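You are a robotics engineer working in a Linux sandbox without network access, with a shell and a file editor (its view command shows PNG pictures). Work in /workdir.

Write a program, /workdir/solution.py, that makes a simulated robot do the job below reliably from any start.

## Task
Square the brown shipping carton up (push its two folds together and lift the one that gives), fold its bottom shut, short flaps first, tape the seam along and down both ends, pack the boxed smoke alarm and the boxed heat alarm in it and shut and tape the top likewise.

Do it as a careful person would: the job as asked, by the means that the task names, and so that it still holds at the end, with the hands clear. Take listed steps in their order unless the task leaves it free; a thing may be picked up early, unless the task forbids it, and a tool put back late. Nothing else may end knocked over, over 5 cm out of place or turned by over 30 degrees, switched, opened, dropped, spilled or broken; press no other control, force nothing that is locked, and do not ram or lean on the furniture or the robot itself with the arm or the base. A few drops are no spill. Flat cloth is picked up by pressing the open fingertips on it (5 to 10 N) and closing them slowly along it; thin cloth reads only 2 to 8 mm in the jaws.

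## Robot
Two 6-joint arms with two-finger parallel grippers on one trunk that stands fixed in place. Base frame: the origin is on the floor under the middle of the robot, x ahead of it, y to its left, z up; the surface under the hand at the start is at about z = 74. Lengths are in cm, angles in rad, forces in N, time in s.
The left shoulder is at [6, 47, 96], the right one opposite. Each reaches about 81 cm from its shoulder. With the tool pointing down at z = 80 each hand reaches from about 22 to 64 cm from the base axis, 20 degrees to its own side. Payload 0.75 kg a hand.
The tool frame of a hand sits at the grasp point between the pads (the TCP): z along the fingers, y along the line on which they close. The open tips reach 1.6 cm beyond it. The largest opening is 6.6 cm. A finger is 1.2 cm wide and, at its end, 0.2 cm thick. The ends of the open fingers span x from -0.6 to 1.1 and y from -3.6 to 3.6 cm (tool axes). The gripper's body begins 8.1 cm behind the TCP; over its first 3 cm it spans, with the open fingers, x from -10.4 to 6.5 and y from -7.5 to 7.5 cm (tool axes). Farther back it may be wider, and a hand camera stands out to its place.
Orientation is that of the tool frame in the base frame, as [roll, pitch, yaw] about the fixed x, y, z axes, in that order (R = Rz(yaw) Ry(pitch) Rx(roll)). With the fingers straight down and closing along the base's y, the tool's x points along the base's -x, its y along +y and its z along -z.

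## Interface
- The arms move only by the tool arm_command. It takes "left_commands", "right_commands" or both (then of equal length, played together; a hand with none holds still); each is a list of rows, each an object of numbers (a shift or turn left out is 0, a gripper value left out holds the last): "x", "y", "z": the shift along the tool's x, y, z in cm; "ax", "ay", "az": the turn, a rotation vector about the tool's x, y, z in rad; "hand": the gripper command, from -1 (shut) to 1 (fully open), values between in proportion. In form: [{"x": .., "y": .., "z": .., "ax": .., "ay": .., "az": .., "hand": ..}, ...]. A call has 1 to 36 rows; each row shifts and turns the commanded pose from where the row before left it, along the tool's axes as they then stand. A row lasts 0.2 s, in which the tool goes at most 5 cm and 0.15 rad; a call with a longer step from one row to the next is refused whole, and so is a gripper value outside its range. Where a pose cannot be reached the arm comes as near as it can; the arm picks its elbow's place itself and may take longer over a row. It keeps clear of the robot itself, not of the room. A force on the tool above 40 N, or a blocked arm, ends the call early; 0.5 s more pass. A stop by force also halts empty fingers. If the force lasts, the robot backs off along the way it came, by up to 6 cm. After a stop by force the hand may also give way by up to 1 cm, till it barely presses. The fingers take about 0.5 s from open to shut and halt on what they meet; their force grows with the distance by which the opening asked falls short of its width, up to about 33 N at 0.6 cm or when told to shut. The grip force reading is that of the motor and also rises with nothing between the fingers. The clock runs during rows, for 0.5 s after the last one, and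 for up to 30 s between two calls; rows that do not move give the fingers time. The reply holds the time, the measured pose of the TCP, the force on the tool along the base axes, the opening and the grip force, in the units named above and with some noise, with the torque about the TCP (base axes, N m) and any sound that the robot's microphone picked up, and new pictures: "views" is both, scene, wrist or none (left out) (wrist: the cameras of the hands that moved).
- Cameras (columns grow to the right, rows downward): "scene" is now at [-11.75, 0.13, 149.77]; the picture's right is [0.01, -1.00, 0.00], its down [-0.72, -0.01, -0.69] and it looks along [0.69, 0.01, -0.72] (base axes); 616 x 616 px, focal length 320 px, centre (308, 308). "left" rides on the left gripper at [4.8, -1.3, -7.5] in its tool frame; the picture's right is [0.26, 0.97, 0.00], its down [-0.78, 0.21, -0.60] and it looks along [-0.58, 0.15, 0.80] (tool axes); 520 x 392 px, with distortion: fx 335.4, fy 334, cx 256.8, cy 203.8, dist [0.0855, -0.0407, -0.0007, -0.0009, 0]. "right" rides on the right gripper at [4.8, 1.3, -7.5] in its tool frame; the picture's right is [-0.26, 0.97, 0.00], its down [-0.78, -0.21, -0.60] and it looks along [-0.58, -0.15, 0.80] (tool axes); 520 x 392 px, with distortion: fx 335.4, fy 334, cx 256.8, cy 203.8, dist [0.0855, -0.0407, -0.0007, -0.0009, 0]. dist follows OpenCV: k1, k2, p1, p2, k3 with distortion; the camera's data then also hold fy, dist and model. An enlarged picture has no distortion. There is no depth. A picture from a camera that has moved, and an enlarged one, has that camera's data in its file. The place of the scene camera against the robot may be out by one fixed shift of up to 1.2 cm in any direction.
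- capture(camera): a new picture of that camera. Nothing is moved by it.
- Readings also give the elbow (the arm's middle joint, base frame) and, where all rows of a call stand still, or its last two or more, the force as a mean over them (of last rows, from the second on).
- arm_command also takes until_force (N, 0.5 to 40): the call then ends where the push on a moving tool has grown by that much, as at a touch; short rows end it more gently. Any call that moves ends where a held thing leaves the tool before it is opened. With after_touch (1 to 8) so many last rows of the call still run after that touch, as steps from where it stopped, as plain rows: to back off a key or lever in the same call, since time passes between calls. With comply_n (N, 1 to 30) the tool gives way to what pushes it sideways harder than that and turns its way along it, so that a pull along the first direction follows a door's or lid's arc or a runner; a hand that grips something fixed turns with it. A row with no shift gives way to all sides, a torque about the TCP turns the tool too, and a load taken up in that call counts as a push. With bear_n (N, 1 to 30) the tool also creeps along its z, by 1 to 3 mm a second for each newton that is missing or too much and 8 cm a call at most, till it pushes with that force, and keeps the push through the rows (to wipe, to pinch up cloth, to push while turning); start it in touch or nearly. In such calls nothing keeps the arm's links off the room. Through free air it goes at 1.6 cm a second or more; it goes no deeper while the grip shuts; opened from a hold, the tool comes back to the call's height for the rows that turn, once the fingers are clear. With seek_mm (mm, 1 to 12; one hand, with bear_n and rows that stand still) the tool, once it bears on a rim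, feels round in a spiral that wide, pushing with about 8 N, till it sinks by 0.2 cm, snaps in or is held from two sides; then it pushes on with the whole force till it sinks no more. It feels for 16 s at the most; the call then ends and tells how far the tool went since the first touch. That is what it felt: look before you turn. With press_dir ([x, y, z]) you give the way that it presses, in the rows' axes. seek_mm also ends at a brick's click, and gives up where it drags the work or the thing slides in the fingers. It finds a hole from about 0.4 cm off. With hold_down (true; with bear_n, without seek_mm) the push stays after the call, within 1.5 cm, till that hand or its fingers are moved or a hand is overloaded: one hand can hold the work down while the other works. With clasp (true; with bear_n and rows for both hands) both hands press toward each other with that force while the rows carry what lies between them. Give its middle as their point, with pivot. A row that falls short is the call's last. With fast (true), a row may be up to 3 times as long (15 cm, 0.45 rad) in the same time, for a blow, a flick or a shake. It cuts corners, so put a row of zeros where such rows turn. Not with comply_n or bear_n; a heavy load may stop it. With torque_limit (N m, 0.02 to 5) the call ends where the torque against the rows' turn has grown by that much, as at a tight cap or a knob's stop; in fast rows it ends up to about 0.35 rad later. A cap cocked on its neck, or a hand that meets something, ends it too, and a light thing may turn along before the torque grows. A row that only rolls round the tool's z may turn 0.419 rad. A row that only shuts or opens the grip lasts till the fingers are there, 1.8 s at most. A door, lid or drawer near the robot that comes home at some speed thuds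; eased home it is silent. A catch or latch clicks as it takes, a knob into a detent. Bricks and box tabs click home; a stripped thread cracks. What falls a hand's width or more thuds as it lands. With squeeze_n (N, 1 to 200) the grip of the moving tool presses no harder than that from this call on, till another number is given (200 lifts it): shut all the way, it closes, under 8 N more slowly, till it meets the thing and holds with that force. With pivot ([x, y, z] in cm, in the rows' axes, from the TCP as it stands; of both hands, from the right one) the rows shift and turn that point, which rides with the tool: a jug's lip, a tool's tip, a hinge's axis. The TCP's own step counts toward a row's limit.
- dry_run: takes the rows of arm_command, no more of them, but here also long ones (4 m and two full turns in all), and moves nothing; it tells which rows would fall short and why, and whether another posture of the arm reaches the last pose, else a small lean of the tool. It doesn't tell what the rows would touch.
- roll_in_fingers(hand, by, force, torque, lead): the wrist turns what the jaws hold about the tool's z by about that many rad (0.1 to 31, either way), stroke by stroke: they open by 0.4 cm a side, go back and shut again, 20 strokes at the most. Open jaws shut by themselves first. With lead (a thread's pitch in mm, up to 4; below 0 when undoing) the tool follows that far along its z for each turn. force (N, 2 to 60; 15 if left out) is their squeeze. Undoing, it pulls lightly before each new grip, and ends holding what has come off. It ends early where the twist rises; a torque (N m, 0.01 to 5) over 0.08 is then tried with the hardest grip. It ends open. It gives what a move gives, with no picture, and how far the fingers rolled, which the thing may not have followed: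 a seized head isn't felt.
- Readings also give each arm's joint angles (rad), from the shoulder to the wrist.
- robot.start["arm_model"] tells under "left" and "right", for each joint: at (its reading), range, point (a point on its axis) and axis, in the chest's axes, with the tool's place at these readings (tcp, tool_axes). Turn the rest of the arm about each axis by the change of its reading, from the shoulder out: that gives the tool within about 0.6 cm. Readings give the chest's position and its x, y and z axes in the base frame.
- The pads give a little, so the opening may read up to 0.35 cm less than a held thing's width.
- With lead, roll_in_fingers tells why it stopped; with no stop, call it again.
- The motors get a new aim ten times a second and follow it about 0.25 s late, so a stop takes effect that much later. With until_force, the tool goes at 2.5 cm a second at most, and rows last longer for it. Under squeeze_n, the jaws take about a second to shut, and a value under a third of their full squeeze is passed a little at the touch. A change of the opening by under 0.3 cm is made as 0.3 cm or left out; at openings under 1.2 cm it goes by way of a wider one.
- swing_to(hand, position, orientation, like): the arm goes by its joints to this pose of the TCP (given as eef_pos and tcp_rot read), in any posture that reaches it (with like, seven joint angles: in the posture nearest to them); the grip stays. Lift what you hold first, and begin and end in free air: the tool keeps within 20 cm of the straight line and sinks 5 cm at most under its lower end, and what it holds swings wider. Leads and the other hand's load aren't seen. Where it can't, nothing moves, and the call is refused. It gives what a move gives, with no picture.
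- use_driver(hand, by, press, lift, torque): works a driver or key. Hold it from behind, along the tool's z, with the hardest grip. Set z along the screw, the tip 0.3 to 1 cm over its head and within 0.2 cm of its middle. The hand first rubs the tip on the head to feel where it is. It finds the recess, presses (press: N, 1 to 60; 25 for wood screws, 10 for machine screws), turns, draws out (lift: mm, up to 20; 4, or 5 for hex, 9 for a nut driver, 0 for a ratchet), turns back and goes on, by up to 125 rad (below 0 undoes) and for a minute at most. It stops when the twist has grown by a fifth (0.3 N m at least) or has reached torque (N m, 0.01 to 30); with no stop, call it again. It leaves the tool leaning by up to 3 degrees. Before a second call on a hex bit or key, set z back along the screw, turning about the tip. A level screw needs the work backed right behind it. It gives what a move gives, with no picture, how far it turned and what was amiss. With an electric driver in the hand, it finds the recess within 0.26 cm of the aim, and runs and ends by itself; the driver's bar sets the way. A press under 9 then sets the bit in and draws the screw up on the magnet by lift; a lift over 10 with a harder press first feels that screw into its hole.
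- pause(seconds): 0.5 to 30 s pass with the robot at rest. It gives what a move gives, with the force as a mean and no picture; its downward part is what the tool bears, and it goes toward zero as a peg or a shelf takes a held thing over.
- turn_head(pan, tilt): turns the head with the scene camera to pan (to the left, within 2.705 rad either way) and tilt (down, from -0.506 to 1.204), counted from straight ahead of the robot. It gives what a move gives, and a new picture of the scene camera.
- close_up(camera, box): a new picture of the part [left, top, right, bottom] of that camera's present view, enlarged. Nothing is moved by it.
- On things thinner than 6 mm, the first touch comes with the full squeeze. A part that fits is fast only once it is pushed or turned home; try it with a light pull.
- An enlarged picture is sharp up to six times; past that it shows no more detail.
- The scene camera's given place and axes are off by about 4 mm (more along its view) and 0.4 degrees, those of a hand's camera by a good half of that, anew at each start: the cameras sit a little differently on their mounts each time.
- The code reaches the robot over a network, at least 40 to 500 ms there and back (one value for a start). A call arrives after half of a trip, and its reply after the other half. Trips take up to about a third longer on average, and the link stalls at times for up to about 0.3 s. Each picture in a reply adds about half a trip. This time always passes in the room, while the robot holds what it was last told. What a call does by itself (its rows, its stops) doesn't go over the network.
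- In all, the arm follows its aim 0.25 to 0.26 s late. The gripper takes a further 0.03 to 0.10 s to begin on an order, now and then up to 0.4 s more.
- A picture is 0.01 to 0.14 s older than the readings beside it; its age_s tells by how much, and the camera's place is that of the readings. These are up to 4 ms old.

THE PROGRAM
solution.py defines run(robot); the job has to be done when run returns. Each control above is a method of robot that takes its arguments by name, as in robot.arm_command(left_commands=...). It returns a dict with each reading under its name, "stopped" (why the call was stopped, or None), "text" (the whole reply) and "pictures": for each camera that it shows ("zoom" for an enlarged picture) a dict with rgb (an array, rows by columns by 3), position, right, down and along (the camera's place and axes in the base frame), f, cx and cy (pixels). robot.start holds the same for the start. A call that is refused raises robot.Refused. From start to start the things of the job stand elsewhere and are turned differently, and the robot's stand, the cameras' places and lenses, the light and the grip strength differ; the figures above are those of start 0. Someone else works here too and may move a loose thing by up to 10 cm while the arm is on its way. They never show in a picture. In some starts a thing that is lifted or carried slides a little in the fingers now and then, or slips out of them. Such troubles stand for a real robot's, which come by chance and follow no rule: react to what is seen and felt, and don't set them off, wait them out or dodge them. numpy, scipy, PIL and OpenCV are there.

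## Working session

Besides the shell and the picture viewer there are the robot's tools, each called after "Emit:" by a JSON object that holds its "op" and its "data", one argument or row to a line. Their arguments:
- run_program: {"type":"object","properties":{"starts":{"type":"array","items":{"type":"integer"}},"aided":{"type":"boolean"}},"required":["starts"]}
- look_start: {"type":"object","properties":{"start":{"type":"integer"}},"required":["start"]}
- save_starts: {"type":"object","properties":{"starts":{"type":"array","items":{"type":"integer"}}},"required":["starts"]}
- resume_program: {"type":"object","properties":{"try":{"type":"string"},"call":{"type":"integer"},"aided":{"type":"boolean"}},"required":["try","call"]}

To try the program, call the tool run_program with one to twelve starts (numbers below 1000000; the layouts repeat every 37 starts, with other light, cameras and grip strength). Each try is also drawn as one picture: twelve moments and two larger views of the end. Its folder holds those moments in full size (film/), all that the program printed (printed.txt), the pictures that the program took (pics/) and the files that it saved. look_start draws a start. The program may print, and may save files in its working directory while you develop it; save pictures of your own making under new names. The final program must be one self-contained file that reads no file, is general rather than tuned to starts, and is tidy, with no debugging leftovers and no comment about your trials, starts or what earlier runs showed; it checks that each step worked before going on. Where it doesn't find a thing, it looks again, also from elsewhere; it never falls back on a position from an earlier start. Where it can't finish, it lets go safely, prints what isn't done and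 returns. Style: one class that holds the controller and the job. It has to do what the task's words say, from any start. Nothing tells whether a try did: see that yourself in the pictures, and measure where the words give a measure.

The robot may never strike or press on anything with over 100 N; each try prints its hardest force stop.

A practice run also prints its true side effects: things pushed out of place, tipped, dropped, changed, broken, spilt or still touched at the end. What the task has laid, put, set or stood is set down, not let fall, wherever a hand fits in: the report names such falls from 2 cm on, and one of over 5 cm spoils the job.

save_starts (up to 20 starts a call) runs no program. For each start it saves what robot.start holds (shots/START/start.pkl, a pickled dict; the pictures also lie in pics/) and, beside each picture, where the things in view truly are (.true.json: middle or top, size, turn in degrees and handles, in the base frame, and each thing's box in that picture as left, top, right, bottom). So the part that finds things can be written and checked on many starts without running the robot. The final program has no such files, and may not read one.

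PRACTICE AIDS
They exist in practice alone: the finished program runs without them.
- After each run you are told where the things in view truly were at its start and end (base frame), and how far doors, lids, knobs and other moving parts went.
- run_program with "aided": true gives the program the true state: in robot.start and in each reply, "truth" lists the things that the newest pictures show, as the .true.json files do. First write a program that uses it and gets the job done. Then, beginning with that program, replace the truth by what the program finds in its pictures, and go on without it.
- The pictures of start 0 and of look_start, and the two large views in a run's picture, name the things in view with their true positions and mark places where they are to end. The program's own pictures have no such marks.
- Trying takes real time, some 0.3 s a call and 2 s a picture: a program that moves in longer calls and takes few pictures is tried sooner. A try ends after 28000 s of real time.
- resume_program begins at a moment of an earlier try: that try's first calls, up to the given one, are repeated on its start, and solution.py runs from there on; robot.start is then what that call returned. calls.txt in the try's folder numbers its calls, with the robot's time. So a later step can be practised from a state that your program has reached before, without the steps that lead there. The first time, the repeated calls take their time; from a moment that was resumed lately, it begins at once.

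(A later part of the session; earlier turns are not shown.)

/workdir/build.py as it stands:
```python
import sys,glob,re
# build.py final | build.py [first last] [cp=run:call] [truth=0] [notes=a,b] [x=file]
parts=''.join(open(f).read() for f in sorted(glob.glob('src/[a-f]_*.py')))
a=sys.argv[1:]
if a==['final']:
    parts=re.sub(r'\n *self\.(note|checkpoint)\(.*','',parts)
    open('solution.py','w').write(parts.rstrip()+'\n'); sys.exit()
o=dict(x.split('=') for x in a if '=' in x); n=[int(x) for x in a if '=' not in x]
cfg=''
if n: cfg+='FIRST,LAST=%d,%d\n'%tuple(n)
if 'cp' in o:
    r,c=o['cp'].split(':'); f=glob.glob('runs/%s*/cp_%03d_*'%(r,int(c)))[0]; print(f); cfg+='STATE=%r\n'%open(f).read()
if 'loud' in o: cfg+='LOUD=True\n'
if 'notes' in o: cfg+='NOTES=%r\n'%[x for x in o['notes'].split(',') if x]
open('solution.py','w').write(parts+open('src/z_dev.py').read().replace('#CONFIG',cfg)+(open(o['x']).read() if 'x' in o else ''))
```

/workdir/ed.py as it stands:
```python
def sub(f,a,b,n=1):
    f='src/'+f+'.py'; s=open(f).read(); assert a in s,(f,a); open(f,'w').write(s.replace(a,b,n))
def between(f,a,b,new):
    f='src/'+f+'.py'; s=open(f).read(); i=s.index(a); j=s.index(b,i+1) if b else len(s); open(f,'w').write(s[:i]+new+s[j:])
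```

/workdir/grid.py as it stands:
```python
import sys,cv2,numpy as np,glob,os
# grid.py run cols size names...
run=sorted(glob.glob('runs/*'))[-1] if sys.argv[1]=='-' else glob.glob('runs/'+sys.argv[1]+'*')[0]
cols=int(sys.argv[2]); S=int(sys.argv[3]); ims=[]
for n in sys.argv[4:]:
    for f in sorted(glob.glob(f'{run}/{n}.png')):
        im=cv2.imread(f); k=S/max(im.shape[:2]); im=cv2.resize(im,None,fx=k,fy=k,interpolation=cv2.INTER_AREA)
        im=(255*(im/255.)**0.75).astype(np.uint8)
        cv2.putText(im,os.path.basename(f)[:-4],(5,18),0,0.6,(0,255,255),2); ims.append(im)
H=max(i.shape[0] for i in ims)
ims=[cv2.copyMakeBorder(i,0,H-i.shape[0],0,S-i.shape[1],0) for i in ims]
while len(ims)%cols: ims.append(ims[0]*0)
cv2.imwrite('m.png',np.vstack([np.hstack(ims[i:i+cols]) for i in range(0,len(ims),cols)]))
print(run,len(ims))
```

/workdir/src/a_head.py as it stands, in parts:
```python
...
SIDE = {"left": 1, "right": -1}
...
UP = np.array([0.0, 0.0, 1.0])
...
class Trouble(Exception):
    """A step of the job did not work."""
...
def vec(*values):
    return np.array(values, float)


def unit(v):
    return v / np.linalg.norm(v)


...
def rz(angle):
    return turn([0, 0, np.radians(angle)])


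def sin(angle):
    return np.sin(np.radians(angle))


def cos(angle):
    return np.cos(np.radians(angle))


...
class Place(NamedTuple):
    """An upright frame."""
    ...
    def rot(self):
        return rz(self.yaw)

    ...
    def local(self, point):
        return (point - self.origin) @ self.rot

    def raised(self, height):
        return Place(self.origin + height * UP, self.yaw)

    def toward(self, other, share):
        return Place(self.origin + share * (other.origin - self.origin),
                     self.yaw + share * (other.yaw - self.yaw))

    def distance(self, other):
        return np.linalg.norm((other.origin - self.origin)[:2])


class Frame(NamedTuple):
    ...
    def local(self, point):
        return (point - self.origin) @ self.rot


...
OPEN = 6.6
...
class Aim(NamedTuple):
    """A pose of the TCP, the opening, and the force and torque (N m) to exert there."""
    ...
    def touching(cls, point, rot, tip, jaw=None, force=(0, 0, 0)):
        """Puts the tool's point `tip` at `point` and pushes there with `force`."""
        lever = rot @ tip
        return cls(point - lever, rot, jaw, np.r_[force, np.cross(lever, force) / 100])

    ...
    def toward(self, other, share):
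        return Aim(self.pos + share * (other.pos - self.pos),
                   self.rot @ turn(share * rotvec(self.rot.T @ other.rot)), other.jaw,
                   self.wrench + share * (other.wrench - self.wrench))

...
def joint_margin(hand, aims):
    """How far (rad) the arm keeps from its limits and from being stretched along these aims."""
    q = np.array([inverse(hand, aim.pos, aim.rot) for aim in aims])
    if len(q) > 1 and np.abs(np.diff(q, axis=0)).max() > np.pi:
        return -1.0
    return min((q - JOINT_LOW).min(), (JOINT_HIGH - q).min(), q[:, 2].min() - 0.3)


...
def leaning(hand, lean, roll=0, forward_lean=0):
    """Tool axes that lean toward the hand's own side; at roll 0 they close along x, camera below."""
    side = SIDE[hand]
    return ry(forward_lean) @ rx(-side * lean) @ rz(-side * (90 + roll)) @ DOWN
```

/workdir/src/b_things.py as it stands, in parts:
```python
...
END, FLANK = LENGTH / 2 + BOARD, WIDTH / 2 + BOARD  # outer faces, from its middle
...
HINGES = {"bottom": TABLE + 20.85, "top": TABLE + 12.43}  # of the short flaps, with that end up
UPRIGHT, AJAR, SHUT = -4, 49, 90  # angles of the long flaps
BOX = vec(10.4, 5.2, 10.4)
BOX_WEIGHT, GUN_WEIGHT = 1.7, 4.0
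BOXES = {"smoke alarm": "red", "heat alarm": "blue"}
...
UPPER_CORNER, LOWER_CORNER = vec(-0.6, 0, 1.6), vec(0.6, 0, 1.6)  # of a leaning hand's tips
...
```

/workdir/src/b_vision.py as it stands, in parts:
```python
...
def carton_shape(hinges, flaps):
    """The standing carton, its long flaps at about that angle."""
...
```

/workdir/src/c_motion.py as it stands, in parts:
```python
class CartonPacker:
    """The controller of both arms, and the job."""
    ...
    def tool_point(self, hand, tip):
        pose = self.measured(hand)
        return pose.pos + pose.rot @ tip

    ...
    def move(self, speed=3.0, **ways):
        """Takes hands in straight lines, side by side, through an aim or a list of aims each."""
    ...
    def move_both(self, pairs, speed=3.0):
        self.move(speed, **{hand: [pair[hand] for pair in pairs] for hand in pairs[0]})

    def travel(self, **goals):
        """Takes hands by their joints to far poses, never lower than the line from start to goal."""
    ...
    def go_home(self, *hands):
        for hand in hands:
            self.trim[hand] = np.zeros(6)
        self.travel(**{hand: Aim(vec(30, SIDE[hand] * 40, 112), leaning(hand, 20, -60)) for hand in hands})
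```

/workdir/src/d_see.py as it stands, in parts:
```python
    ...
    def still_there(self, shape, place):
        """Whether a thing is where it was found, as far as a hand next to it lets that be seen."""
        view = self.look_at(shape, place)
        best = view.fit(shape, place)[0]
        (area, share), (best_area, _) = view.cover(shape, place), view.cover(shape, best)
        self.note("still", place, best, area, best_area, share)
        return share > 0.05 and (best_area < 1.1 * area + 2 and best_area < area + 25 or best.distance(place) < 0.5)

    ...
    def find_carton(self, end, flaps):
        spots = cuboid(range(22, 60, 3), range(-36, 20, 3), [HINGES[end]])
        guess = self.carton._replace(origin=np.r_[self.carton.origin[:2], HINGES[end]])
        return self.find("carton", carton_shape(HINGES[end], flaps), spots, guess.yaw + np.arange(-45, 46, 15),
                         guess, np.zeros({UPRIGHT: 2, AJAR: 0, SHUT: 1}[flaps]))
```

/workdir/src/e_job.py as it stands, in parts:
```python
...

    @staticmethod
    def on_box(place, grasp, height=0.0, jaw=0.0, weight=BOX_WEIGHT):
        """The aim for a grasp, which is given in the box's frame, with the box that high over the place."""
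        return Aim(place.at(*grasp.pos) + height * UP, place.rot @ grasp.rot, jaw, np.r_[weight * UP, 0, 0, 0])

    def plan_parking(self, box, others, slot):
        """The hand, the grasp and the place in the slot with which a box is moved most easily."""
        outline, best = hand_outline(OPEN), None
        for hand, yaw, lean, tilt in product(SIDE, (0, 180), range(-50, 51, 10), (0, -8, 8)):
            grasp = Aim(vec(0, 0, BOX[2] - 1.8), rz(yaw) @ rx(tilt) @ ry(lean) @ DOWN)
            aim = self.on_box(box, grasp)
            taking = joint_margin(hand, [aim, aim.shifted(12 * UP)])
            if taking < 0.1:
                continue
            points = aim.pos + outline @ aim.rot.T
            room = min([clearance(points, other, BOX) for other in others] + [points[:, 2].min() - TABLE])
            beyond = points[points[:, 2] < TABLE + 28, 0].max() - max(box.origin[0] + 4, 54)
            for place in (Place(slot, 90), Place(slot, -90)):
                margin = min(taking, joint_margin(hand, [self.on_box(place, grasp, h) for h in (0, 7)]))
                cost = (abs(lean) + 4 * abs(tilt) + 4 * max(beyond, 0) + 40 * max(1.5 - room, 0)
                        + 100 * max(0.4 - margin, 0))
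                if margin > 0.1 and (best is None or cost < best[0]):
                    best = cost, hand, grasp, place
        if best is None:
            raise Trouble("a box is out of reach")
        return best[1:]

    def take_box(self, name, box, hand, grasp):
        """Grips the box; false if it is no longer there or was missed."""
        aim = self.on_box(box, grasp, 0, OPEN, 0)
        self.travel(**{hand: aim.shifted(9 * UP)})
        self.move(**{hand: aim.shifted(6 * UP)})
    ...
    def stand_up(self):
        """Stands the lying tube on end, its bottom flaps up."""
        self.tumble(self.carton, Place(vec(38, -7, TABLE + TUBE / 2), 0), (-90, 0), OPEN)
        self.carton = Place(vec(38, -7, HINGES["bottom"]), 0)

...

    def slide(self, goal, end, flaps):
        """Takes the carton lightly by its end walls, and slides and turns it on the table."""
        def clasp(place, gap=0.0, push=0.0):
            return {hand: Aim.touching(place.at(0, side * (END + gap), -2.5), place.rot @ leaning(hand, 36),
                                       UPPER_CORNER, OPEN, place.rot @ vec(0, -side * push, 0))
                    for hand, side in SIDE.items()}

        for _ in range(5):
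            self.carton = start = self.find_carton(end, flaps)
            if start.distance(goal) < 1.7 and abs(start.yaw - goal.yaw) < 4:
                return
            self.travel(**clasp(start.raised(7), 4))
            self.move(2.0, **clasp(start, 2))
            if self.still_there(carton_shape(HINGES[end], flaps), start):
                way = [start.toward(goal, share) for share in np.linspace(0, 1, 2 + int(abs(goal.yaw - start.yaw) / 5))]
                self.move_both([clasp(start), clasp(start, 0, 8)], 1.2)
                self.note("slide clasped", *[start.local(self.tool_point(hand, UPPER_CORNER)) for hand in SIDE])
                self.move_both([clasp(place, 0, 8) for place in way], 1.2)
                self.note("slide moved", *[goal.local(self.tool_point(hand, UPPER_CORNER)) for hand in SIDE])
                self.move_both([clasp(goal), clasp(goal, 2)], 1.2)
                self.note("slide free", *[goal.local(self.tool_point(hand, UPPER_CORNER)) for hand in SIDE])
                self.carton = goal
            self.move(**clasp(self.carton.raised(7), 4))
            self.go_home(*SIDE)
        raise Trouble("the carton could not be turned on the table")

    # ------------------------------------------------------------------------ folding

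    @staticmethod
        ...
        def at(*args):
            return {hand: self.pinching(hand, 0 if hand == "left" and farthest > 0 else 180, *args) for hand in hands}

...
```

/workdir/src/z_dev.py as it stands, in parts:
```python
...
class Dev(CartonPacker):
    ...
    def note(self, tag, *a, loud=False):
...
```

```bash
cd /workdir && cat runs/084_start5/log.txt | cut -c1-170 | head -24
```

```text
== 194 t=395 5 taping the bottom
196 seen carton (38.1 -6.9 94.8|-2) 0.92  ERR 0.11 0.65 0.4 | (38.0 -7.5 88.9|-2) wall 89 B 88 88 52 47 T - -0 - -
199 still (38.1 -6.9 94.8|-2) (38.1 -6.9 94.8|-2) 562.57 562.86 0.92  
201 slide clasped [-0.19 11.88 -2.48] [ -0.17 -12.3   -2.52]  | (37.9 -7.5 88.9|-2) wall 89 B 88 88 52 46 T 0 -0 0 1
203 slide moved [ 0.14 12.17 -2.63] [ -0.15 -11.94  -2.74]  | (34.0 -18.6 88.9|49) wall 90 B 88 87 51 46 T 0 -0 0 1
205 slide free [-0.21 14.18 -2.48] [ -0.29 -14.41  -2.72]  | (34.1 -18.6 88.9|49) wall 90 B 88 87 51 46 T 0 -0 0 1
208 seen carton (34.4 -18.4 94.8|50) 0.87  ERR 0.33 0.19 1.7 | (34.1 -18.6 88.9|49) wall 90 B 88 87 51 46 T - -0 0 -
211 still (34.4 -18.4 94.8|50) (34.4 -18.3 94.8|50) 340.29 340.84 0.58  
213 slide clasped [ 0.02 12.03 -2.34] [ -0.34 -12.11  -2.81]  | (34.2 -18.9 88.9|50) wall 90 B 88 87 51 46 T 0 -0 0 1
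215 slide moved [-0.11 12.14 -2.43] [ -0.27 -12.01  -2.82]  | (34.1 -18.6 88.9|49) wall 90 B 88 87 51 46 T 0 -0 0 1
217 slide free [-0.13 14.28 -2.39] [ -0.33 -14.55  -2.9 ]  | (34.1 -18.6 88.9|49) wall 90 B 88 87 51 46 T 0 -0 0 1
220 seen carton (34.5 -18.4 94.8|51) 0.87  ERR 0.41 0.19 1.2 | (34.1 -18.6 88.9|49) wall 90 B 88 87 51 46 T - -0 0 -
223 still (34.5 -18.4 94.8|51) (34.3 -18.2 94.8|51) 342.05 343.19 0.59  
225 slide clasped [ 0.02 12.14 -2.36] [ -0.29 -12.    -2.69]  | (34.3 -18.8 88.9|50) wall 90 B 88 87 50 46 T 0 -0 0 1
227 slide moved [-0.05 12.11 -2.38] [ -0.18 -12.03  -2.71]  | (34.4 -18.4 88.9|49) wall 90 B 88 87 50 46 T 0 -0 0 1
229 slide free [-0.1  14.17 -2.49] [ -0.26 -14.53  -2.72]  | (34.4 -18.4 88.9|49) wall 90 B 88 87 50 46 T 0 -0 0 1
232 seen carton (34.8 -18.2 94.8|51) 0.87  ERR 0.40 0.22 1.6 | (34.4 -18.4 88.9|49) wall 90 B 88 87 50 46 T - -0 0 -
235 still (34.8 -18.2 94.8|51) (34.6 -18.0 94.8|51) 340.56 341.13 0.58  
237 slide clasped [-0.07 12.06 -2.18] [ -0.3  -12.03  -2.62]  | (34.5 -18.7 88.9|51) wall 90 B 87 87 50 46 T 0 -0 0 1
239 slide moved [-0.23 12.12 -2.43] [ -0.16 -11.99  -2.65]  | (34.5 -18.4 88.9|49) wall 90 B 87 87 50 46 T 0 -0 0 1
241 slide free [-0.14 14.22 -2.51] [ -0.23 -14.42  -2.72]  | (34.4 -18.4 88.9|49) wall 90 B 87 87 50 46 T 0 -0 0 1
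244 seen carton (34.8 -18.1 94.8|51) 0.87  ERR 0.42 0.21 1.3 | (34.4 -18.4 88.9|49) wall 90 B 87 87 50 46 T - -0 0 -
247 still (34.8 -18.1 94.8|51) (34.6 -18.0 94.8|51) 343.09 343.94 0.59  
249 slide clasped [-0.08 12.1  -2.22] [ -0.21 -12.04  -2.65]  | (34.6 -18.6 88.9|50) wall 90 B 87 87 50 46 T 0 -0 0 1
```

```bash
cd /workdir && cat > /tmp/p.py <<'E'
import sys; sys.path.insert(0,'/workdir')
from ed import *
between('e_job','    def slide(self','    # ------------------------------------------------------------------------ folding','''    def slide(self, goal, end, flaps):
        """Takes the carton by its end walls, and moves and turns it just clear of the table."""
        def clasp(place, gap=0.0, push=0.0, bear=0.0):
            return {hand: Aim.touching(place.at(0, side * (END + gap), -2.5), place.rot @ leaning(hand, 36),
                                       UPPER_CORNER, OPEN, place.rot @ vec(0, -side * push, bear))
                    for hand, side in SIDE.items()}

        weight = CARTON_WEIGHT + (2 * BOX_WEIGHT if end == "top" else 0)
        for _ in range(5):
            self.carton = start = self.find_carton(end, flaps)
            if start.distance(goal) < 1.7 and abs(start.yaw - goal.yaw) < 4:
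                return
            self.travel(**clasp(start.raised(7), 4))
            self.move(2.0, **clasp(start, 2))
            if self.still_there(carton_shape(HINGES[end], flaps), start):
                way = [start.toward(goal, share) for share in np.linspace(0, 1, 2 + int(abs(goal.yaw - start.yaw) / 5))]
                self.move_both([clasp(start), clasp(start, 0, 12), clasp(start.raised(1.2), 0, 12, weight / 2)], 1.0)
                self.note("slide clasped", *[start.local(self.tool_point(hand, UPPER_CORNER)) for hand in SIDE])
                self.move_both([clasp(place.raised(1.2), 0, 12, weight / 2) for place in way], 1.2)
                self.note("slide moved", *[goal.local(self.tool_point(hand, UPPER_CORNER)) for hand in SIDE])
                self.move_both([clasp(goal, 0, 12), clasp(goal), clasp(goal, 2)], 1.0)
                self.note("slide free", *[goal.local(self.tool_point(hand, UPPER_CORNER)) for hand in SIDE])
                self.carton = goal
            self.move(**clasp(self.carton.raised(7), 4))
            self.go_home(*SIDE)
        raise Trouble("the carton could not be turned on the table")

''')
sub('b_things','BOX_WEIGHT, GUN_WEIGHT = 1.7, 4.0','CARTON_WEIGHT, BOX_WEIGHT, GUN_WEIGHT = 1.2, 1.7, 4.0')
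E
python3 /tmp/p.py; python3 build.py 5 10 cp=083_start5:194 notes=aloft,over,on,far,spread,wedge,long,held,folded,slide
```

```text
runs/083_start5/cp_194_5_taping_the_bottom.b64
```

Emit:
{"op": "resume_program", "data": {
  "try": "083_start5",
  "call": 194,
  "aided": true
}}

```text
start 5: the program ran to its end; ended at 523 s after 70 calls; force stops 0; side effects: sh smoke is still touched; sh heat is still touched; picture: runs/085_start5/film.png
truly, at the start (base frame, cm): brown shipping carton middle [34.3, -24.0, 74.2], turned -62.0 degrees; boxed smoke alarm middle [30.8, 4.6, 79.2], turned 70.0 degrees; brown shipping carton inside top [29.3, -26.7, 82.8], turned -62.0 degrees; boxed heat alarm middle [48.6, 4.4, 79.2], turned 162.0 degrees; brown shipping carton back wall middle [42.3, -39.0, 75.2], turned to 178.0 degrees (shut 90.0, open 0.0); brown shipping carton back bottom flap middle [32.9, -44.0, 75.2], turned to 0.0 degrees (shut 90.0, open 0.0); brown shipping carton back top flap middle [51.7, -34.1, 75.2], turned to -0.0 degrees (shut 90.0, open 0.0); brown shipping carton left top flap middle [41.7, -16.1, 74.9], turned to 0.0 degrees (shut 90.0, open 0.0); red tape gun middle [42.4, -63.8, 76.9], turned 5.0 degrees; brown shipping carton left wall middle [32.7, -20.9, 74.9], turned to 2.0 degrees (shut 90.0, open 0.0); brown shipping carton front bottom flap middle [24.9, -29.0, 74.2], turned to 0.0 degrees (shut 90.0, open 0.0); brown shipping carton front top flap middle [43.7, -19.0, 74.2], turned to 0.0 degrees (shut 90.0, open 0.0); brown shipping carton left bottom flap middle [23.6, -25.7, 74.9], turned to 0.0 degrees (shut 90.0, open 0.0); carton leaflet middle [72.3, -32.0, 87.3], turned -100.0 degrees
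truly, at the end (base frame, cm): brown shipping carton middle [28.2, -25.4, 88.9], turned -41.0 degrees; boxed smoke alarm middle [-2.1, 0.2, 88.5], turned -91.0 degrees; brown shipping carton inside top [33.8, -18.9, 94.6], turned -41.0 degrees; boxed heat alarm middle [9.0, -0.1, 88.5], turned -90.0 degrees; brown shipping carton front bottom flap middle [30.3, -22.9, 98.0], turned to 50.3 degrees (shut 90.0, open 0.0); brown shipping carton right bottom flap middle [39.8, -24.0, 95.0], turned to 87.2 degrees (shut 90.0, open 0.0); brown shipping carton right wall middle [43.1, -26.8, 88.9], turned to 89.8 degrees (shut 90.0, open 0.0); brown shipping carton back bottom flap middle [37.5, -14.7, 98.2], turned to 46.4 degrees (shut 90.0, open 0.0); brown shipping carton left bottom flap middle [27.8, -13.8, 95.0], turned to 87.4 degrees (shut 90.0, open 0.0); brown shipping carton front top flap middle [28.2, -25.4, 78.3], turned to 0.6 degrees (shut 90.0, open 0.0); brown shipping carton back wall middle [39.5, -12.3, 88.9], turned to 90.2 degrees (shut 90.0, open 0.0); brown shipping carton left wall middle [24.6, -10.9, 88.9], turned to 89.8 degrees (shut 90.0, open 0.0); brown shipping carton right top flap middle [43.1, -26.8, 78.7], turned to -0.0 degrees (shut 90.0, open 0.0); red tape gun middle [42.4, -63.8, 76.9], turned 5.0 degrees; brown shipping carton left top flap middle [24.6, -10.9, 78.7], turned to 0.0 degrees (shut 90.0, open 0.0)
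truly, parts that move: brown shipping carton back wall turns from 90 (shut) to 0 (open) degrees: 178 at the start, 90.2 to 178 on the way, 90.2 at the end; brown shipping carton back bottom flap turns from 90 (shut) to 0 (open) degrees: 0 at the start, 0 to 46.9 on the way, 46.4 at the end; brown shipping carton back top flap turns from 90 (shut) to 0 (open) degrees: -0 at the start, -0 to 0.8 on the way, 0.7 at the end; brown shipping carton left top flap turns from 90 (shut) to 0 (open) degrees: 0 at the start, 0 to 0 on the way, 0 at the end; brown shipping carton left wall turns from 90 (shut) to 0 (open) degrees: 2 at the start, 2 to 89.8 on the way, 89.8 at the end; brown shipping carton front bottom flap turns from 90 (shut) to 0 (open) degrees: 0 at the start, 0 to 52.3 on the way, 50.3 at the end; brown shipping carton front top flap turns from 90 (shut) to 0 (open) degrees: 0 at the start, 0 to 0.6 on the way, 0.6 at the end; brown shipping carton left bottom flap turns from 90 (shut) to 0 (open) degrees: 0 at the start, 0 to 88.5 on the way, 87.4 at the end
FAILED Trouble('the carton could not be turned on the table') ['<lambda>:1325', 'tape:1288', 'slide:1049']
264 failed  | (33.9 -18.9 88.9|49) wall 90 B 87 87 50 46 T 0 -0 1 -
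```

```bash
cd /workdir && cat runs/085_start5/log.txt | cut -c1-170 | head -14; python3 grid.py 085 3 490 'g20*slide*' 'g21*slide*' | tail -1
```

```text
== 194 t=395 5 taping the bottom
196 seen carton (38.1 -7.0 94.8|-2) 0.92  ERR 0.14 0.58 0.2 | (38.0 -7.5 88.9|-2) wall 89 B 88 88 52 47 T - -0 - -
199 still (38.1 -7.0 94.8|-2) (38.1 -6.9 94.8|-2) 562.14 562.47 0.92  
201 slide clasped [-0.39 11.9  -1.35] [ -0.36 -12.21  -1.11]  | (38.0 -7.5 88.9|-2) wall 89 B 88 88 52 47 T 0 -0 0 1
203 slide moved [ 0.29 12.12 -1.4 ] [ -0.21 -11.91  -1.51]  | (33.9 -18.8 88.9|47) wall 90 B 88 87 51 46 T 0 -0 0 1
205 slide free [-0.07 14.25 -2.38] [ -0.4  -14.42  -2.81]  | (33.9 -18.8 88.9|48) wall 90 B 88 87 51 46 T 0 -0 0 1
208 seen carton (34.3 -18.6 94.8|49) 0.87  ERR 0.40 0.19 1.3 | (33.9 -18.8 88.9|48) wall 90 B 88 87 51 46 T - -0 0 -
210 seen carton (34.3 -18.6 94.8|49) 0.87  ERR 0.39 0.17 1.4 | (33.9 -18.8 88.9|48) wall 90 B 88 87 51 46 T - -0 0 -
213 still (34.3 -18.6 94.8|49) (34.1 -18.5 94.8|49) 349.23 349.76 0.59  
215 slide clasped [ 0.11 12.08 -1.24] [ -0.24 -12.05  -1.46]  | (34.1 -19.1 88.9|49) wall 90 B 88 87 51 46 T 0 -0 0 1
217 slide moved [-0.28 12.18 -1.06] [ -0.18 -11.9   -1.54]  | (33.8 -18.9 88.9|49) wall 90 B 88 87 51 46 T 0 -0 0 1
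219 slide free [-0.16 14.17 -2.44] [ -0.33 -14.48  -2.86]  | (33.8 -18.9 88.9|49) wall 90 B 88 87 51 46 T 0 -0 0 1
222 seen carton (34.1 -18.7 94.8|51) 0.87  ERR 0.35 0.21 1.6 | (33.8 -18.9 88.9|49) wall 90 B 88 87 51 46 T 0 -0 0 -
224 seen carton (34.1 -18.7 94.8|51) 0.87  ERR 0.33 0.22 1.5 | (33.8 -18.9 88.9|49) wall 90 B 88 87 51 46 T 0 -0 0 -
runs/085_start5 6
```

View /workdir/m.png

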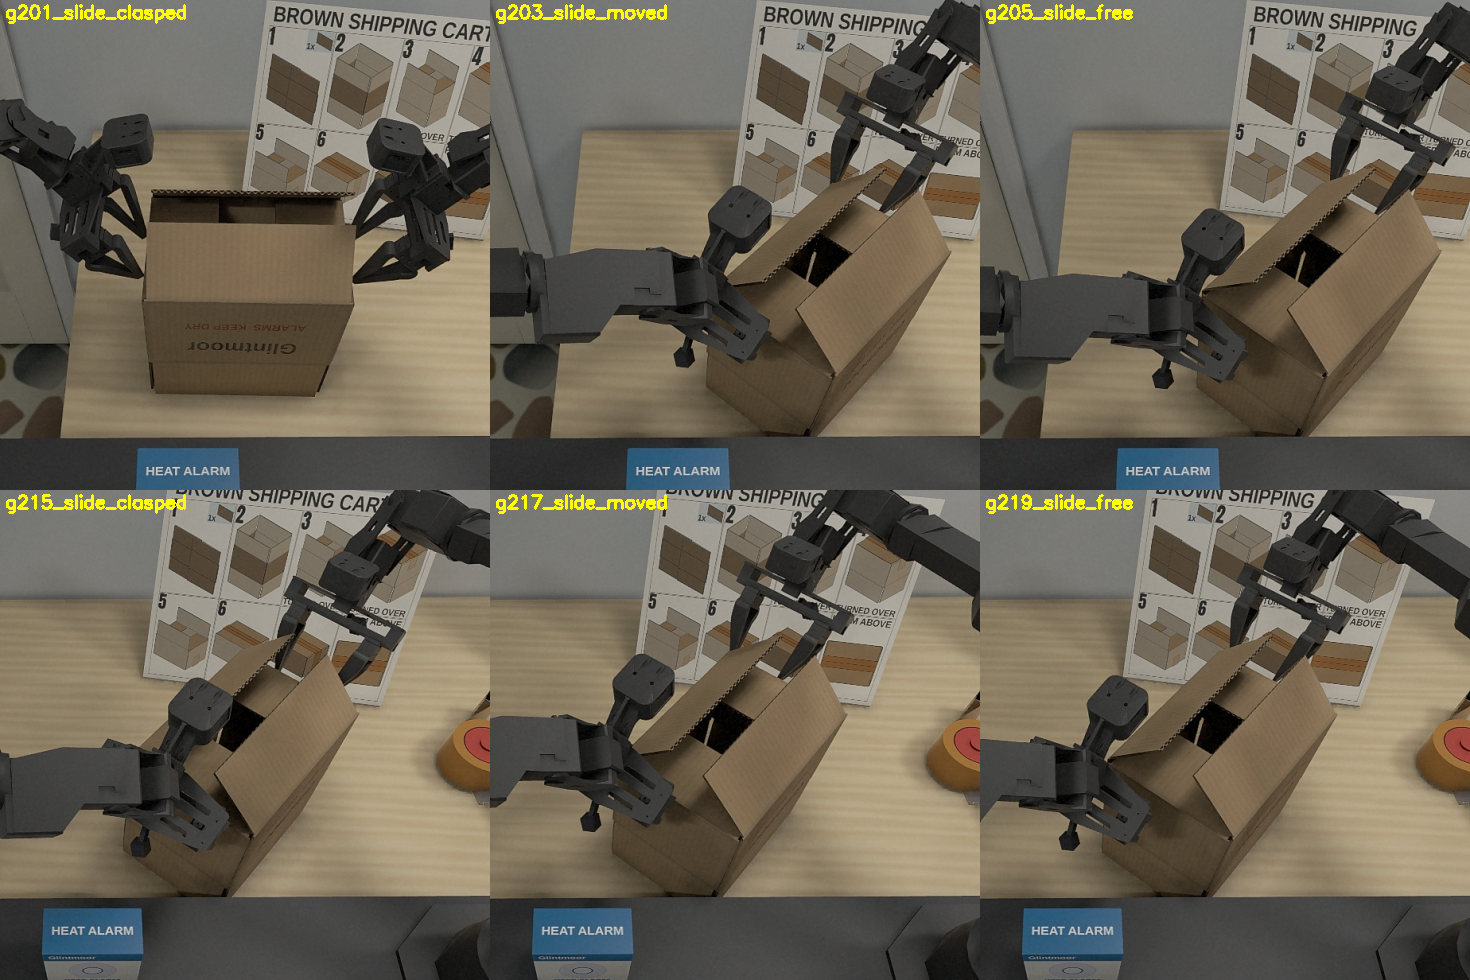

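```bash
cd /workdir && cat > x6.py <<'E'


def custom(job):
    for lean, roll, jaw in ((45,0,OPEN),(55,0,OPEN),(65,0,OPEN),(36,0,0),(36,0,4.4),(36,180,OPEN),(50,180,OPEN)):
        job.carton = c = job.find_carton('bottom', AJAR)
        tip = UPPER_CORNER if roll == 0 else LOWER_CORNER
        def clasp(place, gap=0.0, push=0.0, bear=0.0):
            return {hand: Aim.touching(place.at(0, side * (END + gap), -3.5), place.rot @ leaning(hand, lean, roll), tip, jaw, place.rot @ vec(0, -side * push, bear)) for hand, side in SIDE.items()}
        job.travel(**clasp(c.raised(9), 4)); job.move(2.0, **clasp(c, 2))
        job.move_both([clasp(c), clasp(c, 0, 12), clasp(c.raised(2), 0, 12, .6)], 1.0)
        job.note('slide', lean, roll, jaw, *[c.local(job.tool_point(h, tip)) for h in SIDE], job.reply['left_force'], job.reply['right_force'], loud=True)
        job.move_both([clasp(c, 0, 12), clasp(c), clasp(c, 2), clasp(c.raised(9), 4)], 1.5)
        job.go_home(*SIDE)
E
python3 build.py 5 10 cp=083_start5:194 x=x6.py
```

```text
runs/083_start5/cp_194_5_taping_the_bottom.b64
```

Emit:
{"op": "resume_program", "data": {
  "try": "083_start5",
  "call": 194,
  "aided": true
}}

```text
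start 5: the program ran to its end; ended at 515 s after 50 calls; force stops 0; side effects: sh smoke is still touched; sh heat is still touched; picture: runs/086_start5/film.png
truly, at the start (base frame, cm): brown shipping carton middle [34.3, -24.0, 74.2], turned -62.0 degrees; boxed smoke alarm middle [30.8, 4.6, 79.2], turned 70.0 degrees; brown shipping carton inside top [29.3, -26.7, 82.8], turned -62.0 degrees; boxed heat alarm middle [48.6, 4.4, 79.2], turned 162.0 degrees; brown shipping carton back wall middle [42.3, -39.0, 75.2], turned to 178.0 degrees (shut 90.0, open 0.0); brown shipping carton back bottom flap middle [32.9, -44.0, 75.2], turned to 0.0 degrees (shut 90.0, open 0.0); brown shipping carton back top flap middle [51.7, -34.1, 75.2], turned to -0.0 degrees (shut 90.0, open 0.0); brown shipping carton left top flap middle [41.7, -16.1, 74.9], turned to 0.0 degrees (shut 90.0, open 0.0); red tape gun middle [42.4, -63.8, 76.9], turned 5.0 degrees; brown shipping carton left wall middle [32.7, -20.9, 74.9], turned to 2.0 degrees (shut 90.0, open 0.0); brown shipping carton front bottom flap middle [24.9, -29.0, 74.2], turned to 0.0 degrees (shut 90.0, open 0.0); brown shipping carton front top flap middle [43.7, -19.0, 74.2], turned to 0.0 degrees (shut 90.0, open 0.0); brown shipping carton left bottom flap middle [23.6, -25.7, 74.9], turned to 0.0 degrees (shut 90.0, open 0.0); carton leaflet middle [72.3, -32.0, 87.3], turned -100.0 degrees
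truly, at the end (base frame, cm): brown shipping carton middle [29.0, -8.2, 88.9], turned -89.0 degrees; boxed smoke alarm middle [-2.1, 0.2, 88.5], turned -91.0 degrees; boxed heat alarm middle [9.0, -0.1, 88.5], turned -90.0 degrees; brown shipping carton right bottom flap middle [37.8, -15.9, 95.0], turned to 87.2 degrees (shut 90.0, open 0.0); brown shipping carton right wall middle [37.9, -20.2, 88.9], turned to 89.7 degrees (shut 90.0, open 0.0); brown shipping carton front bottom flap middle [32.3, -8.1, 98.0], turned to 50.6 degrees (shut 90.0, open 0.0); brown shipping carton back bottom flap middle [43.2, -8.0, 98.2], turned to 46.5 degrees (shut 90.0, open 0.0); brown shipping carton right top flap middle [37.8, -20.2, 78.7], turned to -0.0 degrees (shut 90.0, open 0.0); brown shipping carton left wall middle [37.5, 4.1, 88.9], turned to 89.7 degrees (shut 90.0, open 0.0); brown shipping carton back wall middle [46.3, -7.9, 88.9], turned to 90.3 degrees (shut 90.0, open 0.0); brown shipping carton left bottom flap middle [37.5, -0.2, 95.0], turned to 87.5 degrees (shut 90.0, open 0.0); red tape gun middle [42.4, -63.8, 76.9], turned 5.0 degrees
truly, parts that move: brown shipping carton back wall turns from 90 (shut) to 0 (open) degrees: 178 at the start, 90.3 to 178 on the way, 90.3 at the end; brown shipping carton back bottom flap turns from 90 (shut) to 0 (open) degrees: 0 at the start, 0 to 46.9 on the way, 46.5 at the end; brown shipping carton back top flap turns from 90 (shut) to 0 (open) degrees: -0 at the start, -0 to 0.8 on the way, 0.8 at the end; brown shipping carton left top flap turns from 90 (shut) to 0 (open) degrees: 0 at the start, 0 to 0 on the way, 0 at the end; brown shipping carton left wall turns from 90 (shut) to 0 (open) degrees: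 2 at the start, 2 to 89.8 on the way, 89.7 at the end; brown shipping carton front bottom flap turns from 90 (shut) to 0 (open) degrees: 0 at the start, 0 to 52.3 on the way, 50.6 at the end; brown shipping carton front top flap turns from 90 (shut) to 0 (open) degrees: 0 at the start, 0 to 0.6 on the way, 0.6 at the end; brown shipping carton left bottom flap turns from 90 (shut) to 0 (open) degrees: 0 at the start, 0 to 88.5 on the way, 87.5 at the end
200 slide 45 0 6.60 [-0.34 11.95 -1.48] [ -0.27 -12.23  -1.29] [1.7, 8.3, -6.6] [-0.9, -10.3, -7.5]  | (37.9 -7.5 88.9|-2) wall 89 B 88 88 52 47 T 0 -0 0 1
207 slide 55 0 6.60 [-0.28 11.97 -1.41] [ -0.35 -12.28  -1.41] [1.6, 9.7, -7.3] [-0.7, -8.7, -7.8]  | (37.9 -7.5 88.9|-1) wall 89 B 88 88 52 47 T 0 -0 0 1
214 slide 65 0 6.60 [-0.09 12.02 -1.4 ] [ -0.22 -12.32  -1.44] [3.3, 9.4, -5.8] [-1.1, -10.1, -7.1]  | (37.8 -7.5 88.9|0) wall 90 B 88 87 51 47 T 0 -0 1 1
221 slide 36 0 0 [-0.32 11.96 -1.41] [ -0.39 -12.17  -1.4 ] [0.6, 8.6, -6.9] [-0.2, -8.8, -6.7]  | (37.8 -7.7 88.9|-0) wall 90 B 88 87 51 47 T 0 -0 1 1
228 slide 36 0 4.40 [-0.61 11.92 -1.45] [ -0.51 -12.2   -1.48] [1.3, 9.0, -6.7] [-0.5, -10.0, -6.8]  | (37.7 -7.7 88.9|0) wall 90 B 88 87 51 46 T 0 -0 1 1
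235 slide 36 180 6.60 [ 0.11 12.43 -1.57] [ -0.1  -12.73  -1.68] [0.1, 12.2, -6.6] [0.1, -11.5, -5.9]  | (37.7 -7.8 88.9|1) wall 90 B 88 87 51 46 T 0 -0 1 1
242 slide 50 180 6.60 [-0.1  12.32 -1.58] [ -0.1  -12.76  -1.69] [1.7, 11.7, -7.0] [0.6, -11.1, -6.6]  | (37.7 -8.1 88.9|1) wall 90 B 88 87 51 46 T 0 -0 1 1
```

```bash
cd /workdir && grep aloft runs/08[01]*/log.txt runs/07*/log.txt | cut -c1-200 | head; python3 grid.py 086 3 490 'g214*slide*' 'g235*slide*' 'g221*slide*' | tail -1; sed -n 195,216p runs/086_start5/calls.txt | cut -c1-200
```

```text
runs/081_start5/log.txt:290 aloft  | (38.1 -5.4 90.8|-1) wall 89 B 90 90 90 90 T -0 0 -1 7
runs/071_start5/log.txt:148 aloft  | (38.4 -7.5 94.2|1) wall 88 B 0 -0 0 0 T 0 -0 1 -0
runs/076_start5/log.txt:278 aloft  | (38.3 -5.5 90.7|-2) wall 90 B 87 87 50 50 T 0 -0 0 1
runs/086_start5 3
195 395.8 s capture
196 396.4 s close_up
197 399.8 s arm_command
198 401.6 s arm_command
199 404.3 s arm_command
200 404.7 s close_up
201 408.8 s arm_command
202 411.6 s arm_command
203 412.0 s close_up
204 415.7 s arm_command
205 417.6 s arm_command
206 420.1 s arm_command
207 420.4 s close_up
208 424.3 s arm_command
209 427.8 s arm_command
210 428.2 s close_up
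211 432.3 s arm_command
212 434.2 s arm_command
213 436.8 s arm_command
214 437.2 s close_up
215 441.2 s arm_command
216 445.1 s arm_command
```

View /workdir/m.png

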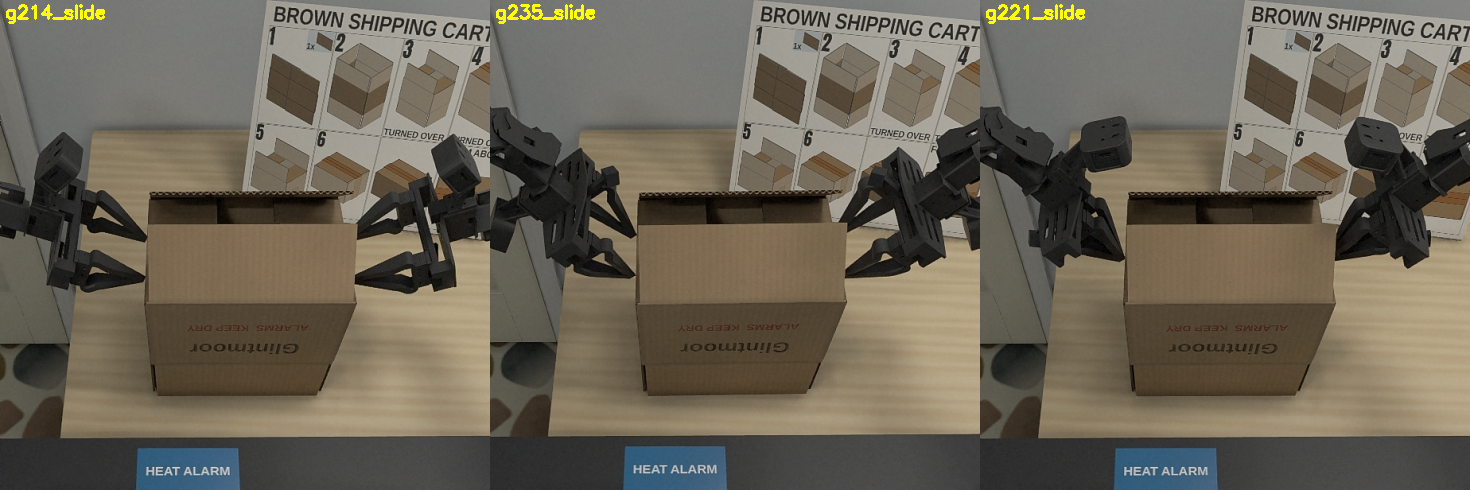

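```bash
cd /workdir && cat > x6.py <<'E'


def custom(job):
    for lean, roll, jaw, z, push in ((75,180,4.4,-8.7,12),(75,180,4.4,-3.5,12),(36,0,OPEN,-8.7,12),(75,0,OPEN,-6,12),(36,0,OPEN,-3.5,20)):
        job.carton = c = job.find_carton('bottom', AJAR)
        tip = UPPER_CORNER
        def clasp(place, gap=0.0, push=0.0, bear=0.0):
            return {hand: Aim.touching(place.at(0, side * (END + gap), z), place.rot @ leaning(hand, lean, roll), tip, jaw, place.rot @ vec(0, -side * push, bear)) for hand, side in SIDE.items()}
        job.travel(**clasp(c.raised(14), 4)); job.move(2.0, **clasp(c, 2))
        job.move_both([clasp(c), clasp(c, 0, push), clasp(c.raised(3), 0, push, .6)], 1.0)
        job.note('slide', lean, roll, jaw, z, *[c.local(job.tool_point(h, tip)) for h in SIDE], job.reply['left_force'], job.reply['right_force'], loud=True)
        job.move_both([clasp(c, 0, push), clasp(c), clasp(c, 2), clasp(c.raised(14), 4)], 1.5)
        job.go_home(*SIDE)
E
python3 build.py 5 10 cp=083_start5:194 x=x6.py
```

```text
runs/083_start5/cp_194_5_taping_the_bottom.b64
```

Emit:
{"op": "resume_program", "data": {
  "try": "083_start5",
  "call": 194,
  "aided": true
}}

```text
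start 5: the program ran to its end; ended at 495 s after 36 calls; force stops 0; side effects: sh smoke is still touched; sh heat is still touched; picture: runs/087_start5/film.png
truly, at the start (base frame, cm): brown shipping carton middle [34.3, -24.0, 74.2], turned -62.0 degrees; boxed smoke alarm middle [30.8, 4.6, 79.2], turned 70.0 degrees; brown shipping carton inside top [29.3, -26.7, 82.8], turned -62.0 degrees; boxed heat alarm middle [48.6, 4.4, 79.2], turned 162.0 degrees; brown shipping carton back wall middle [42.3, -39.0, 75.2], turned to 178.0 degrees (shut 90.0, open 0.0); brown shipping carton back bottom flap middle [32.9, -44.0, 75.2], turned to 0.0 degrees (shut 90.0, open 0.0); brown shipping carton back top flap middle [51.7, -34.1, 75.2], turned to -0.0 degrees (shut 90.0, open 0.0); brown shipping carton left top flap middle [41.7, -16.1, 74.9], turned to 0.0 degrees (shut 90.0, open 0.0); red tape gun middle [42.4, -63.8, 76.9], turned 5.0 degrees; brown shipping carton left wall middle [32.7, -20.9, 74.9], turned to 2.0 degrees (shut 90.0, open 0.0); brown shipping carton front bottom flap middle [24.9, -29.0, 74.2], turned to 0.0 degrees (shut 90.0, open 0.0); brown shipping carton front top flap middle [43.7, -19.0, 74.2], turned to 0.0 degrees (shut 90.0, open 0.0); brown shipping carton left bottom flap middle [23.6, -25.7, 74.9], turned to 0.0 degrees (shut 90.0, open 0.0); carton leaflet middle [72.3, -32.0, 87.3], turned -100.0 degrees
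truly, at the end (base frame, cm): brown shipping carton middle [30.6, -7.1, 88.9], turned -93.0 degrees; boxed smoke alarm middle [-2.1, 0.2, 88.5], turned -91.0 degrees; boxed heat alarm middle [9.0, -0.1, 88.5], turned -90.0 degrees; brown shipping carton right bottom flap middle [38.8, -15.5, 95.0], turned to 87.2 degrees (shut 90.0, open 0.0); brown shipping carton right wall middle [38.5, -19.8, 88.9], turned to 89.9 degrees (shut 90.0, open 0.0); brown shipping carton front bottom flap middle [33.8, -7.3, 98.1], turned to 48.6 degrees (shut 90.0, open 0.0); brown shipping carton back bottom flap middle [44.7, -8.0, 98.1], turned to 47.5 degrees (shut 90.0, open 0.0); brown shipping carton right top flap middle [38.5, -19.8, 78.7], turned to -0.0 degrees (shut 90.0, open 0.0); brown shipping carton left wall middle [40.0, 4.5, 88.9], turned to 89.9 degrees (shut 90.0, open 0.0); brown shipping carton back wall middle [47.9, -8.2, 88.9], turned to 90.1 degrees (shut 90.0, open 0.0); brown shipping carton left bottom flap middle [39.7, 0.2, 95.0], turned to 87.2 degrees (shut 90.0, open 0.0); red tape gun middle [42.4, -63.8, 76.9], turned 5.0 degrees
truly, parts that move: brown shipping carton back wall turns from 90 (shut) to 0 (open) degrees: 178 at the start, 90.1 to 178 on the way, 90.1 at the end; brown shipping carton back bottom flap turns from 90 (shut) to 0 (open) degrees: 0 at the start, 0 to 47.6 on the way, 47.5 at the end; brown shipping carton back top flap turns from 90 (shut) to 0 (open) degrees: -0 at the start, -0 to 1.4 on the way, 1.1 at the end; brown shipping carton left top flap turns from 90 (shut) to 0 (open) degrees: 0 at the start, 0 to 0 on the way, 0 at the end; brown shipping carton left wall turns from 90 (shut) to 0 (open) degrees: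 2 at the start, 2 to 89.9 on the way, 89.9 at the end; brown shipping carton front bottom flap turns from 90 (shut) to 0 (open) degrees: 0 at the start, 0 to 52.3 on the way, 48.6 at the end; brown shipping carton front top flap turns from 90 (shut) to 0 (open) degrees: 0 at the start, -0.1 to 1.9 on the way, 1.2 at the end; brown shipping carton left bottom flap turns from 90 (shut) to 0 (open) degrees: 0 at the start, 0 to 88.5 on the way, 87.2 at the end
200 slide 75 180 4.40 -8.70 [ 0.32 12.61 -6.07] [  0.11 -12.8   -5.75] [9.8, 8.1, -8.9] [7.0, -13.2, -8.4]  | (38.2 -7.5 91.8|-3) wall 90 B 88 87 51 46 T 0 -0 0 1
207 slide 75 180 4.40 -3.50 [ 0.44 12.66 -0.78] [  0.13 -12.75  -0.52] [1.3, 15.6, -8.8] [-1.0, -14.5, -8.3]  | (38.3 -7.3 91.9|-3) wall 90 B 87 87 50 46 T 0 -0 -0 1
214 slide 36 0 6.60 -8.70 [ 0.69 12.36 -5.28] [  0.42 -12.49  -5.29] [-0.2, 13.2, -7.1] [-2.0, -13.3, -7.5]  | (40.5 -7.6 90.5|-3) wall 90 B 87 87 50 32 T 0 -0 -0 1
221 slide 75 0 6.60 -6 [-0.08 12.13 -3.2 ] [ -0.12 -12.3   -3.04] [7.0, 7.9, -8.5] [2.5, -10.9, -7.6]  | (39.3 -7.5 91.9|-4) wall 90 B 87 87 49 48 T 0 -0 2 1
228 slide 36 0 6.60 -3.50 [-0.54 11.91 -0.52] [ -0.3  -12.16  -0.41] [3.0, 17.0, -6.5] [-1.2, -18.9, -7.1]  | (39.2 -7.7 88.9|-3) wall 90 B 87 87 49 48 T 0 -0 1 1
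```

```bash
cd /workdir
cat > /tmp/p.py <<'E'
import sys; sys.path.insert(0,'/workdir')
from ed import *
between('e_job','    def slide(self','    # ------------------------------------------------------------------------ folding','''    @staticmethod
    def at_corners(place, gap=0.0, push=0.0):
        """Each hand's open fingertips either side of one of two opposite corners."""
        twist, aims = 27, {}
        for hand, side in SIDE.items():
            middle = side * vec(FLANK + gap - OPEN / 2 * cos(twist), END + gap - OPEN / 2 * sin(twist), 0)
            aims[hand] = Aim.touching(place.at(*middle) - 2.2 * UP, place.rot @ rz(-twist) @ leaning(hand, 32),
                                      UPPER_CORNER, OPEN, -push * place.rot @ unit(middle * vec(0.5, 1, 0)))
        return aims

    def slide(self, goal, end, flaps):
        """Slides and turns the carton on the table."""
        for _ in range(6):
            self.carton = start = self.find_carton(end, flaps)
            if start.distance(goal) < 1.5 and abs(start.yaw - goal.yaw) < 4:
                return
            self.travel(**self.at_corners(start.raised(6), 2))
            self.move(2.0, **self.at_corners(start, 1.5))
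            if self.still_there(carton_shape(HINGES[end], flaps), start):
                shares = np.linspace(0, 1, 2 + int(abs(goal.yaw - start.yaw) / 5))
                self.move(1.0, **self.at_corners(start))
                self.note("slide clasped", *[start.local(self.tool_point(hand, UPPER_CORNER)) for hand in SIDE])
                self.move_both([self.at_corners(start.toward(goal, share), 0, 3) for share in shares], 1.2)
                self.note("slide moved", *[goal.local(self.tool_point(hand, UPPER_CORNER)) for hand in SIDE])
                self.move_both([self.at_corners(goal), self.at_corners(goal, 1.5)], 1.0)
                self.carton = goal
            self.move(**self.at_corners(self.carton.raised(6), 2))
            self.go_home(*SIDE)
        raise Trouble("the carton could not be turned on the table")

''')
sub('b_things','CARTON_WEIGHT, BOX_WEIGHT, GUN_WEIGHT = 1.2, 1.7, 4.0','BOX_WEIGHT, GUN_WEIGHT = 1.7, 4.0')
E
python3 /tmp/p.py; cat > k5.py <<'E'
import glob
exec(''.join(open(f).read() for f in sorted(glob.glob('src/[a-e]_*.py'))))
np.set_printoptions(precision=2,suppress=True,linewidth=170)
J=CartonPacker.__new__(CartonPacker)
for end in HINGES:
  for hand,side in SIDE.items():
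      print(end,hand,np.array([joint_margin(hand,[J.at_corners(Place(vec(x,y,HINGES[end]+h),a),g)[hand] for g,h in((0,0),(2,6))]) for x,y,a in ((37.5,-14.5,49),(39,-17,53),(38,-10,25),(38,-7,0),(39.5,-8,-5),(38,-5,0),(36,-5,0))]))
p=Place(vec(0,0,0),0)
for h,a in J.at_corners(p).items(): print([a.pos+a.rot@vec(-.6,s*3.3,1.6) for s in(-1,1)])
E
python3 k5.py;  python3 build.py 5 10 cp=083_start5:194 notes=aloft,over,on,far,spread,wedge,long,held,folded,slide
```

```text
bottom left [ 0.55  0.6   0.78  0.43 -0.1   0.54  0.61]
bottom right [0.73 0.63 0.81 0.42 0.39 0.41 0.39]
top left [0.33 0.38 0.62 0.41 0.16 0.45 0.51]
top right [0.79 0.72 0.6  0.15 0.1  0.14 0.1 ]
[array([ 2.97, 12.35, -2.2 ]), array([ 8.85,  9.35, -2.2 ])]
[array([ -2.97, -12.35,  -2.2 ]), array([-8.85, -9.35, -2.2 ])]
runs/083_start5/cp_194_5_taping_the_bottom.b64
```

```bash
cd /workdir && for tl in "27 26" "22 26" "22 22"; do set -- $tl; sed -i -E "s/twist, aims = [0-9]+/twist, aims = $1/; s/(rz\(-twist\) @ leaning\(hand, )[0-9]+/\1$2/" src/e_job.py; echo $tl; python3 k5.py | head -4; done
```

```text
27 26
bottom left [ 0.73  0.68  0.74  0.34 -0.1   0.48  0.61]
bottom right [0.76 0.67 0.83 0.55 0.53 0.54 0.53]
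top left [0.5  0.56 0.63 0.41 0.06 0.46 0.51]
top right [0.82 0.76 0.6  0.26 0.23 0.26 0.23]
22 26
bottom left [ 0.71  0.69  0.77  0.48 -0.1   0.58  0.65]
bottom right [0.71 0.62 0.89 0.58 0.55 0.57 0.55]
top left [0.49 0.56 0.64 0.45 0.28 0.5  0.55]
top right [0.79 0.73 0.66 0.3  0.27 0.3  0.27]
22 22
bottom left [ 0.75  0.64  0.74  0.41 -0.1   0.54  0.64]
bottom right [0.72 0.64 0.91 0.66 0.64 0.66 0.64]
top left [0.61 0.55 0.64 0.44 0.24 0.49 0.55]
top right [0.81 0.75 0.67 0.37 0.35 0.38 0.35]
```

```bash
cd /workdir && sed -i -E "s/twist, aims = [0-9]+/twist, aims = 24/; s/(rz\(-twist\) @ leaning\(hand, )[0-9]+/\126/; s/raised\(6\), 2\)/raised(4), 2)/" src/e_job.py; sed -i 's/vec(38, -7, /vec(38, -5, /' src/e_job.py; grep -n "38, -5" src/e_job.py; python3 build.py 5 10 cp=083_start5:194 notes=aloft,over,on,far,spread,wedge,long,held,folded,slide
```

```text
279:        self.tumble(self.carton, Place(vec(38, -5, TABLE + TUBE / 2), 0), (-90, 0), OPEN)
280:        self.carton = Place(vec(38, -5, HINGES["bottom"]), 0)
284:        self.tumble(self.carton.raised(-8.7), Place(vec(38, -5, TABLE + 9.3), 0), (90, -90), 4.4)
285:        self.carton = Place(vec(38, -5, HINGES["top"]), 0)
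592:                ("turning the carton back", lambda: self.slide(Place(vec(38, -5, HINGES["bottom"]), 0), "bottom", SHUT)),
runs/083_start5/cp_194_5_taping_the_bottom.b64
```

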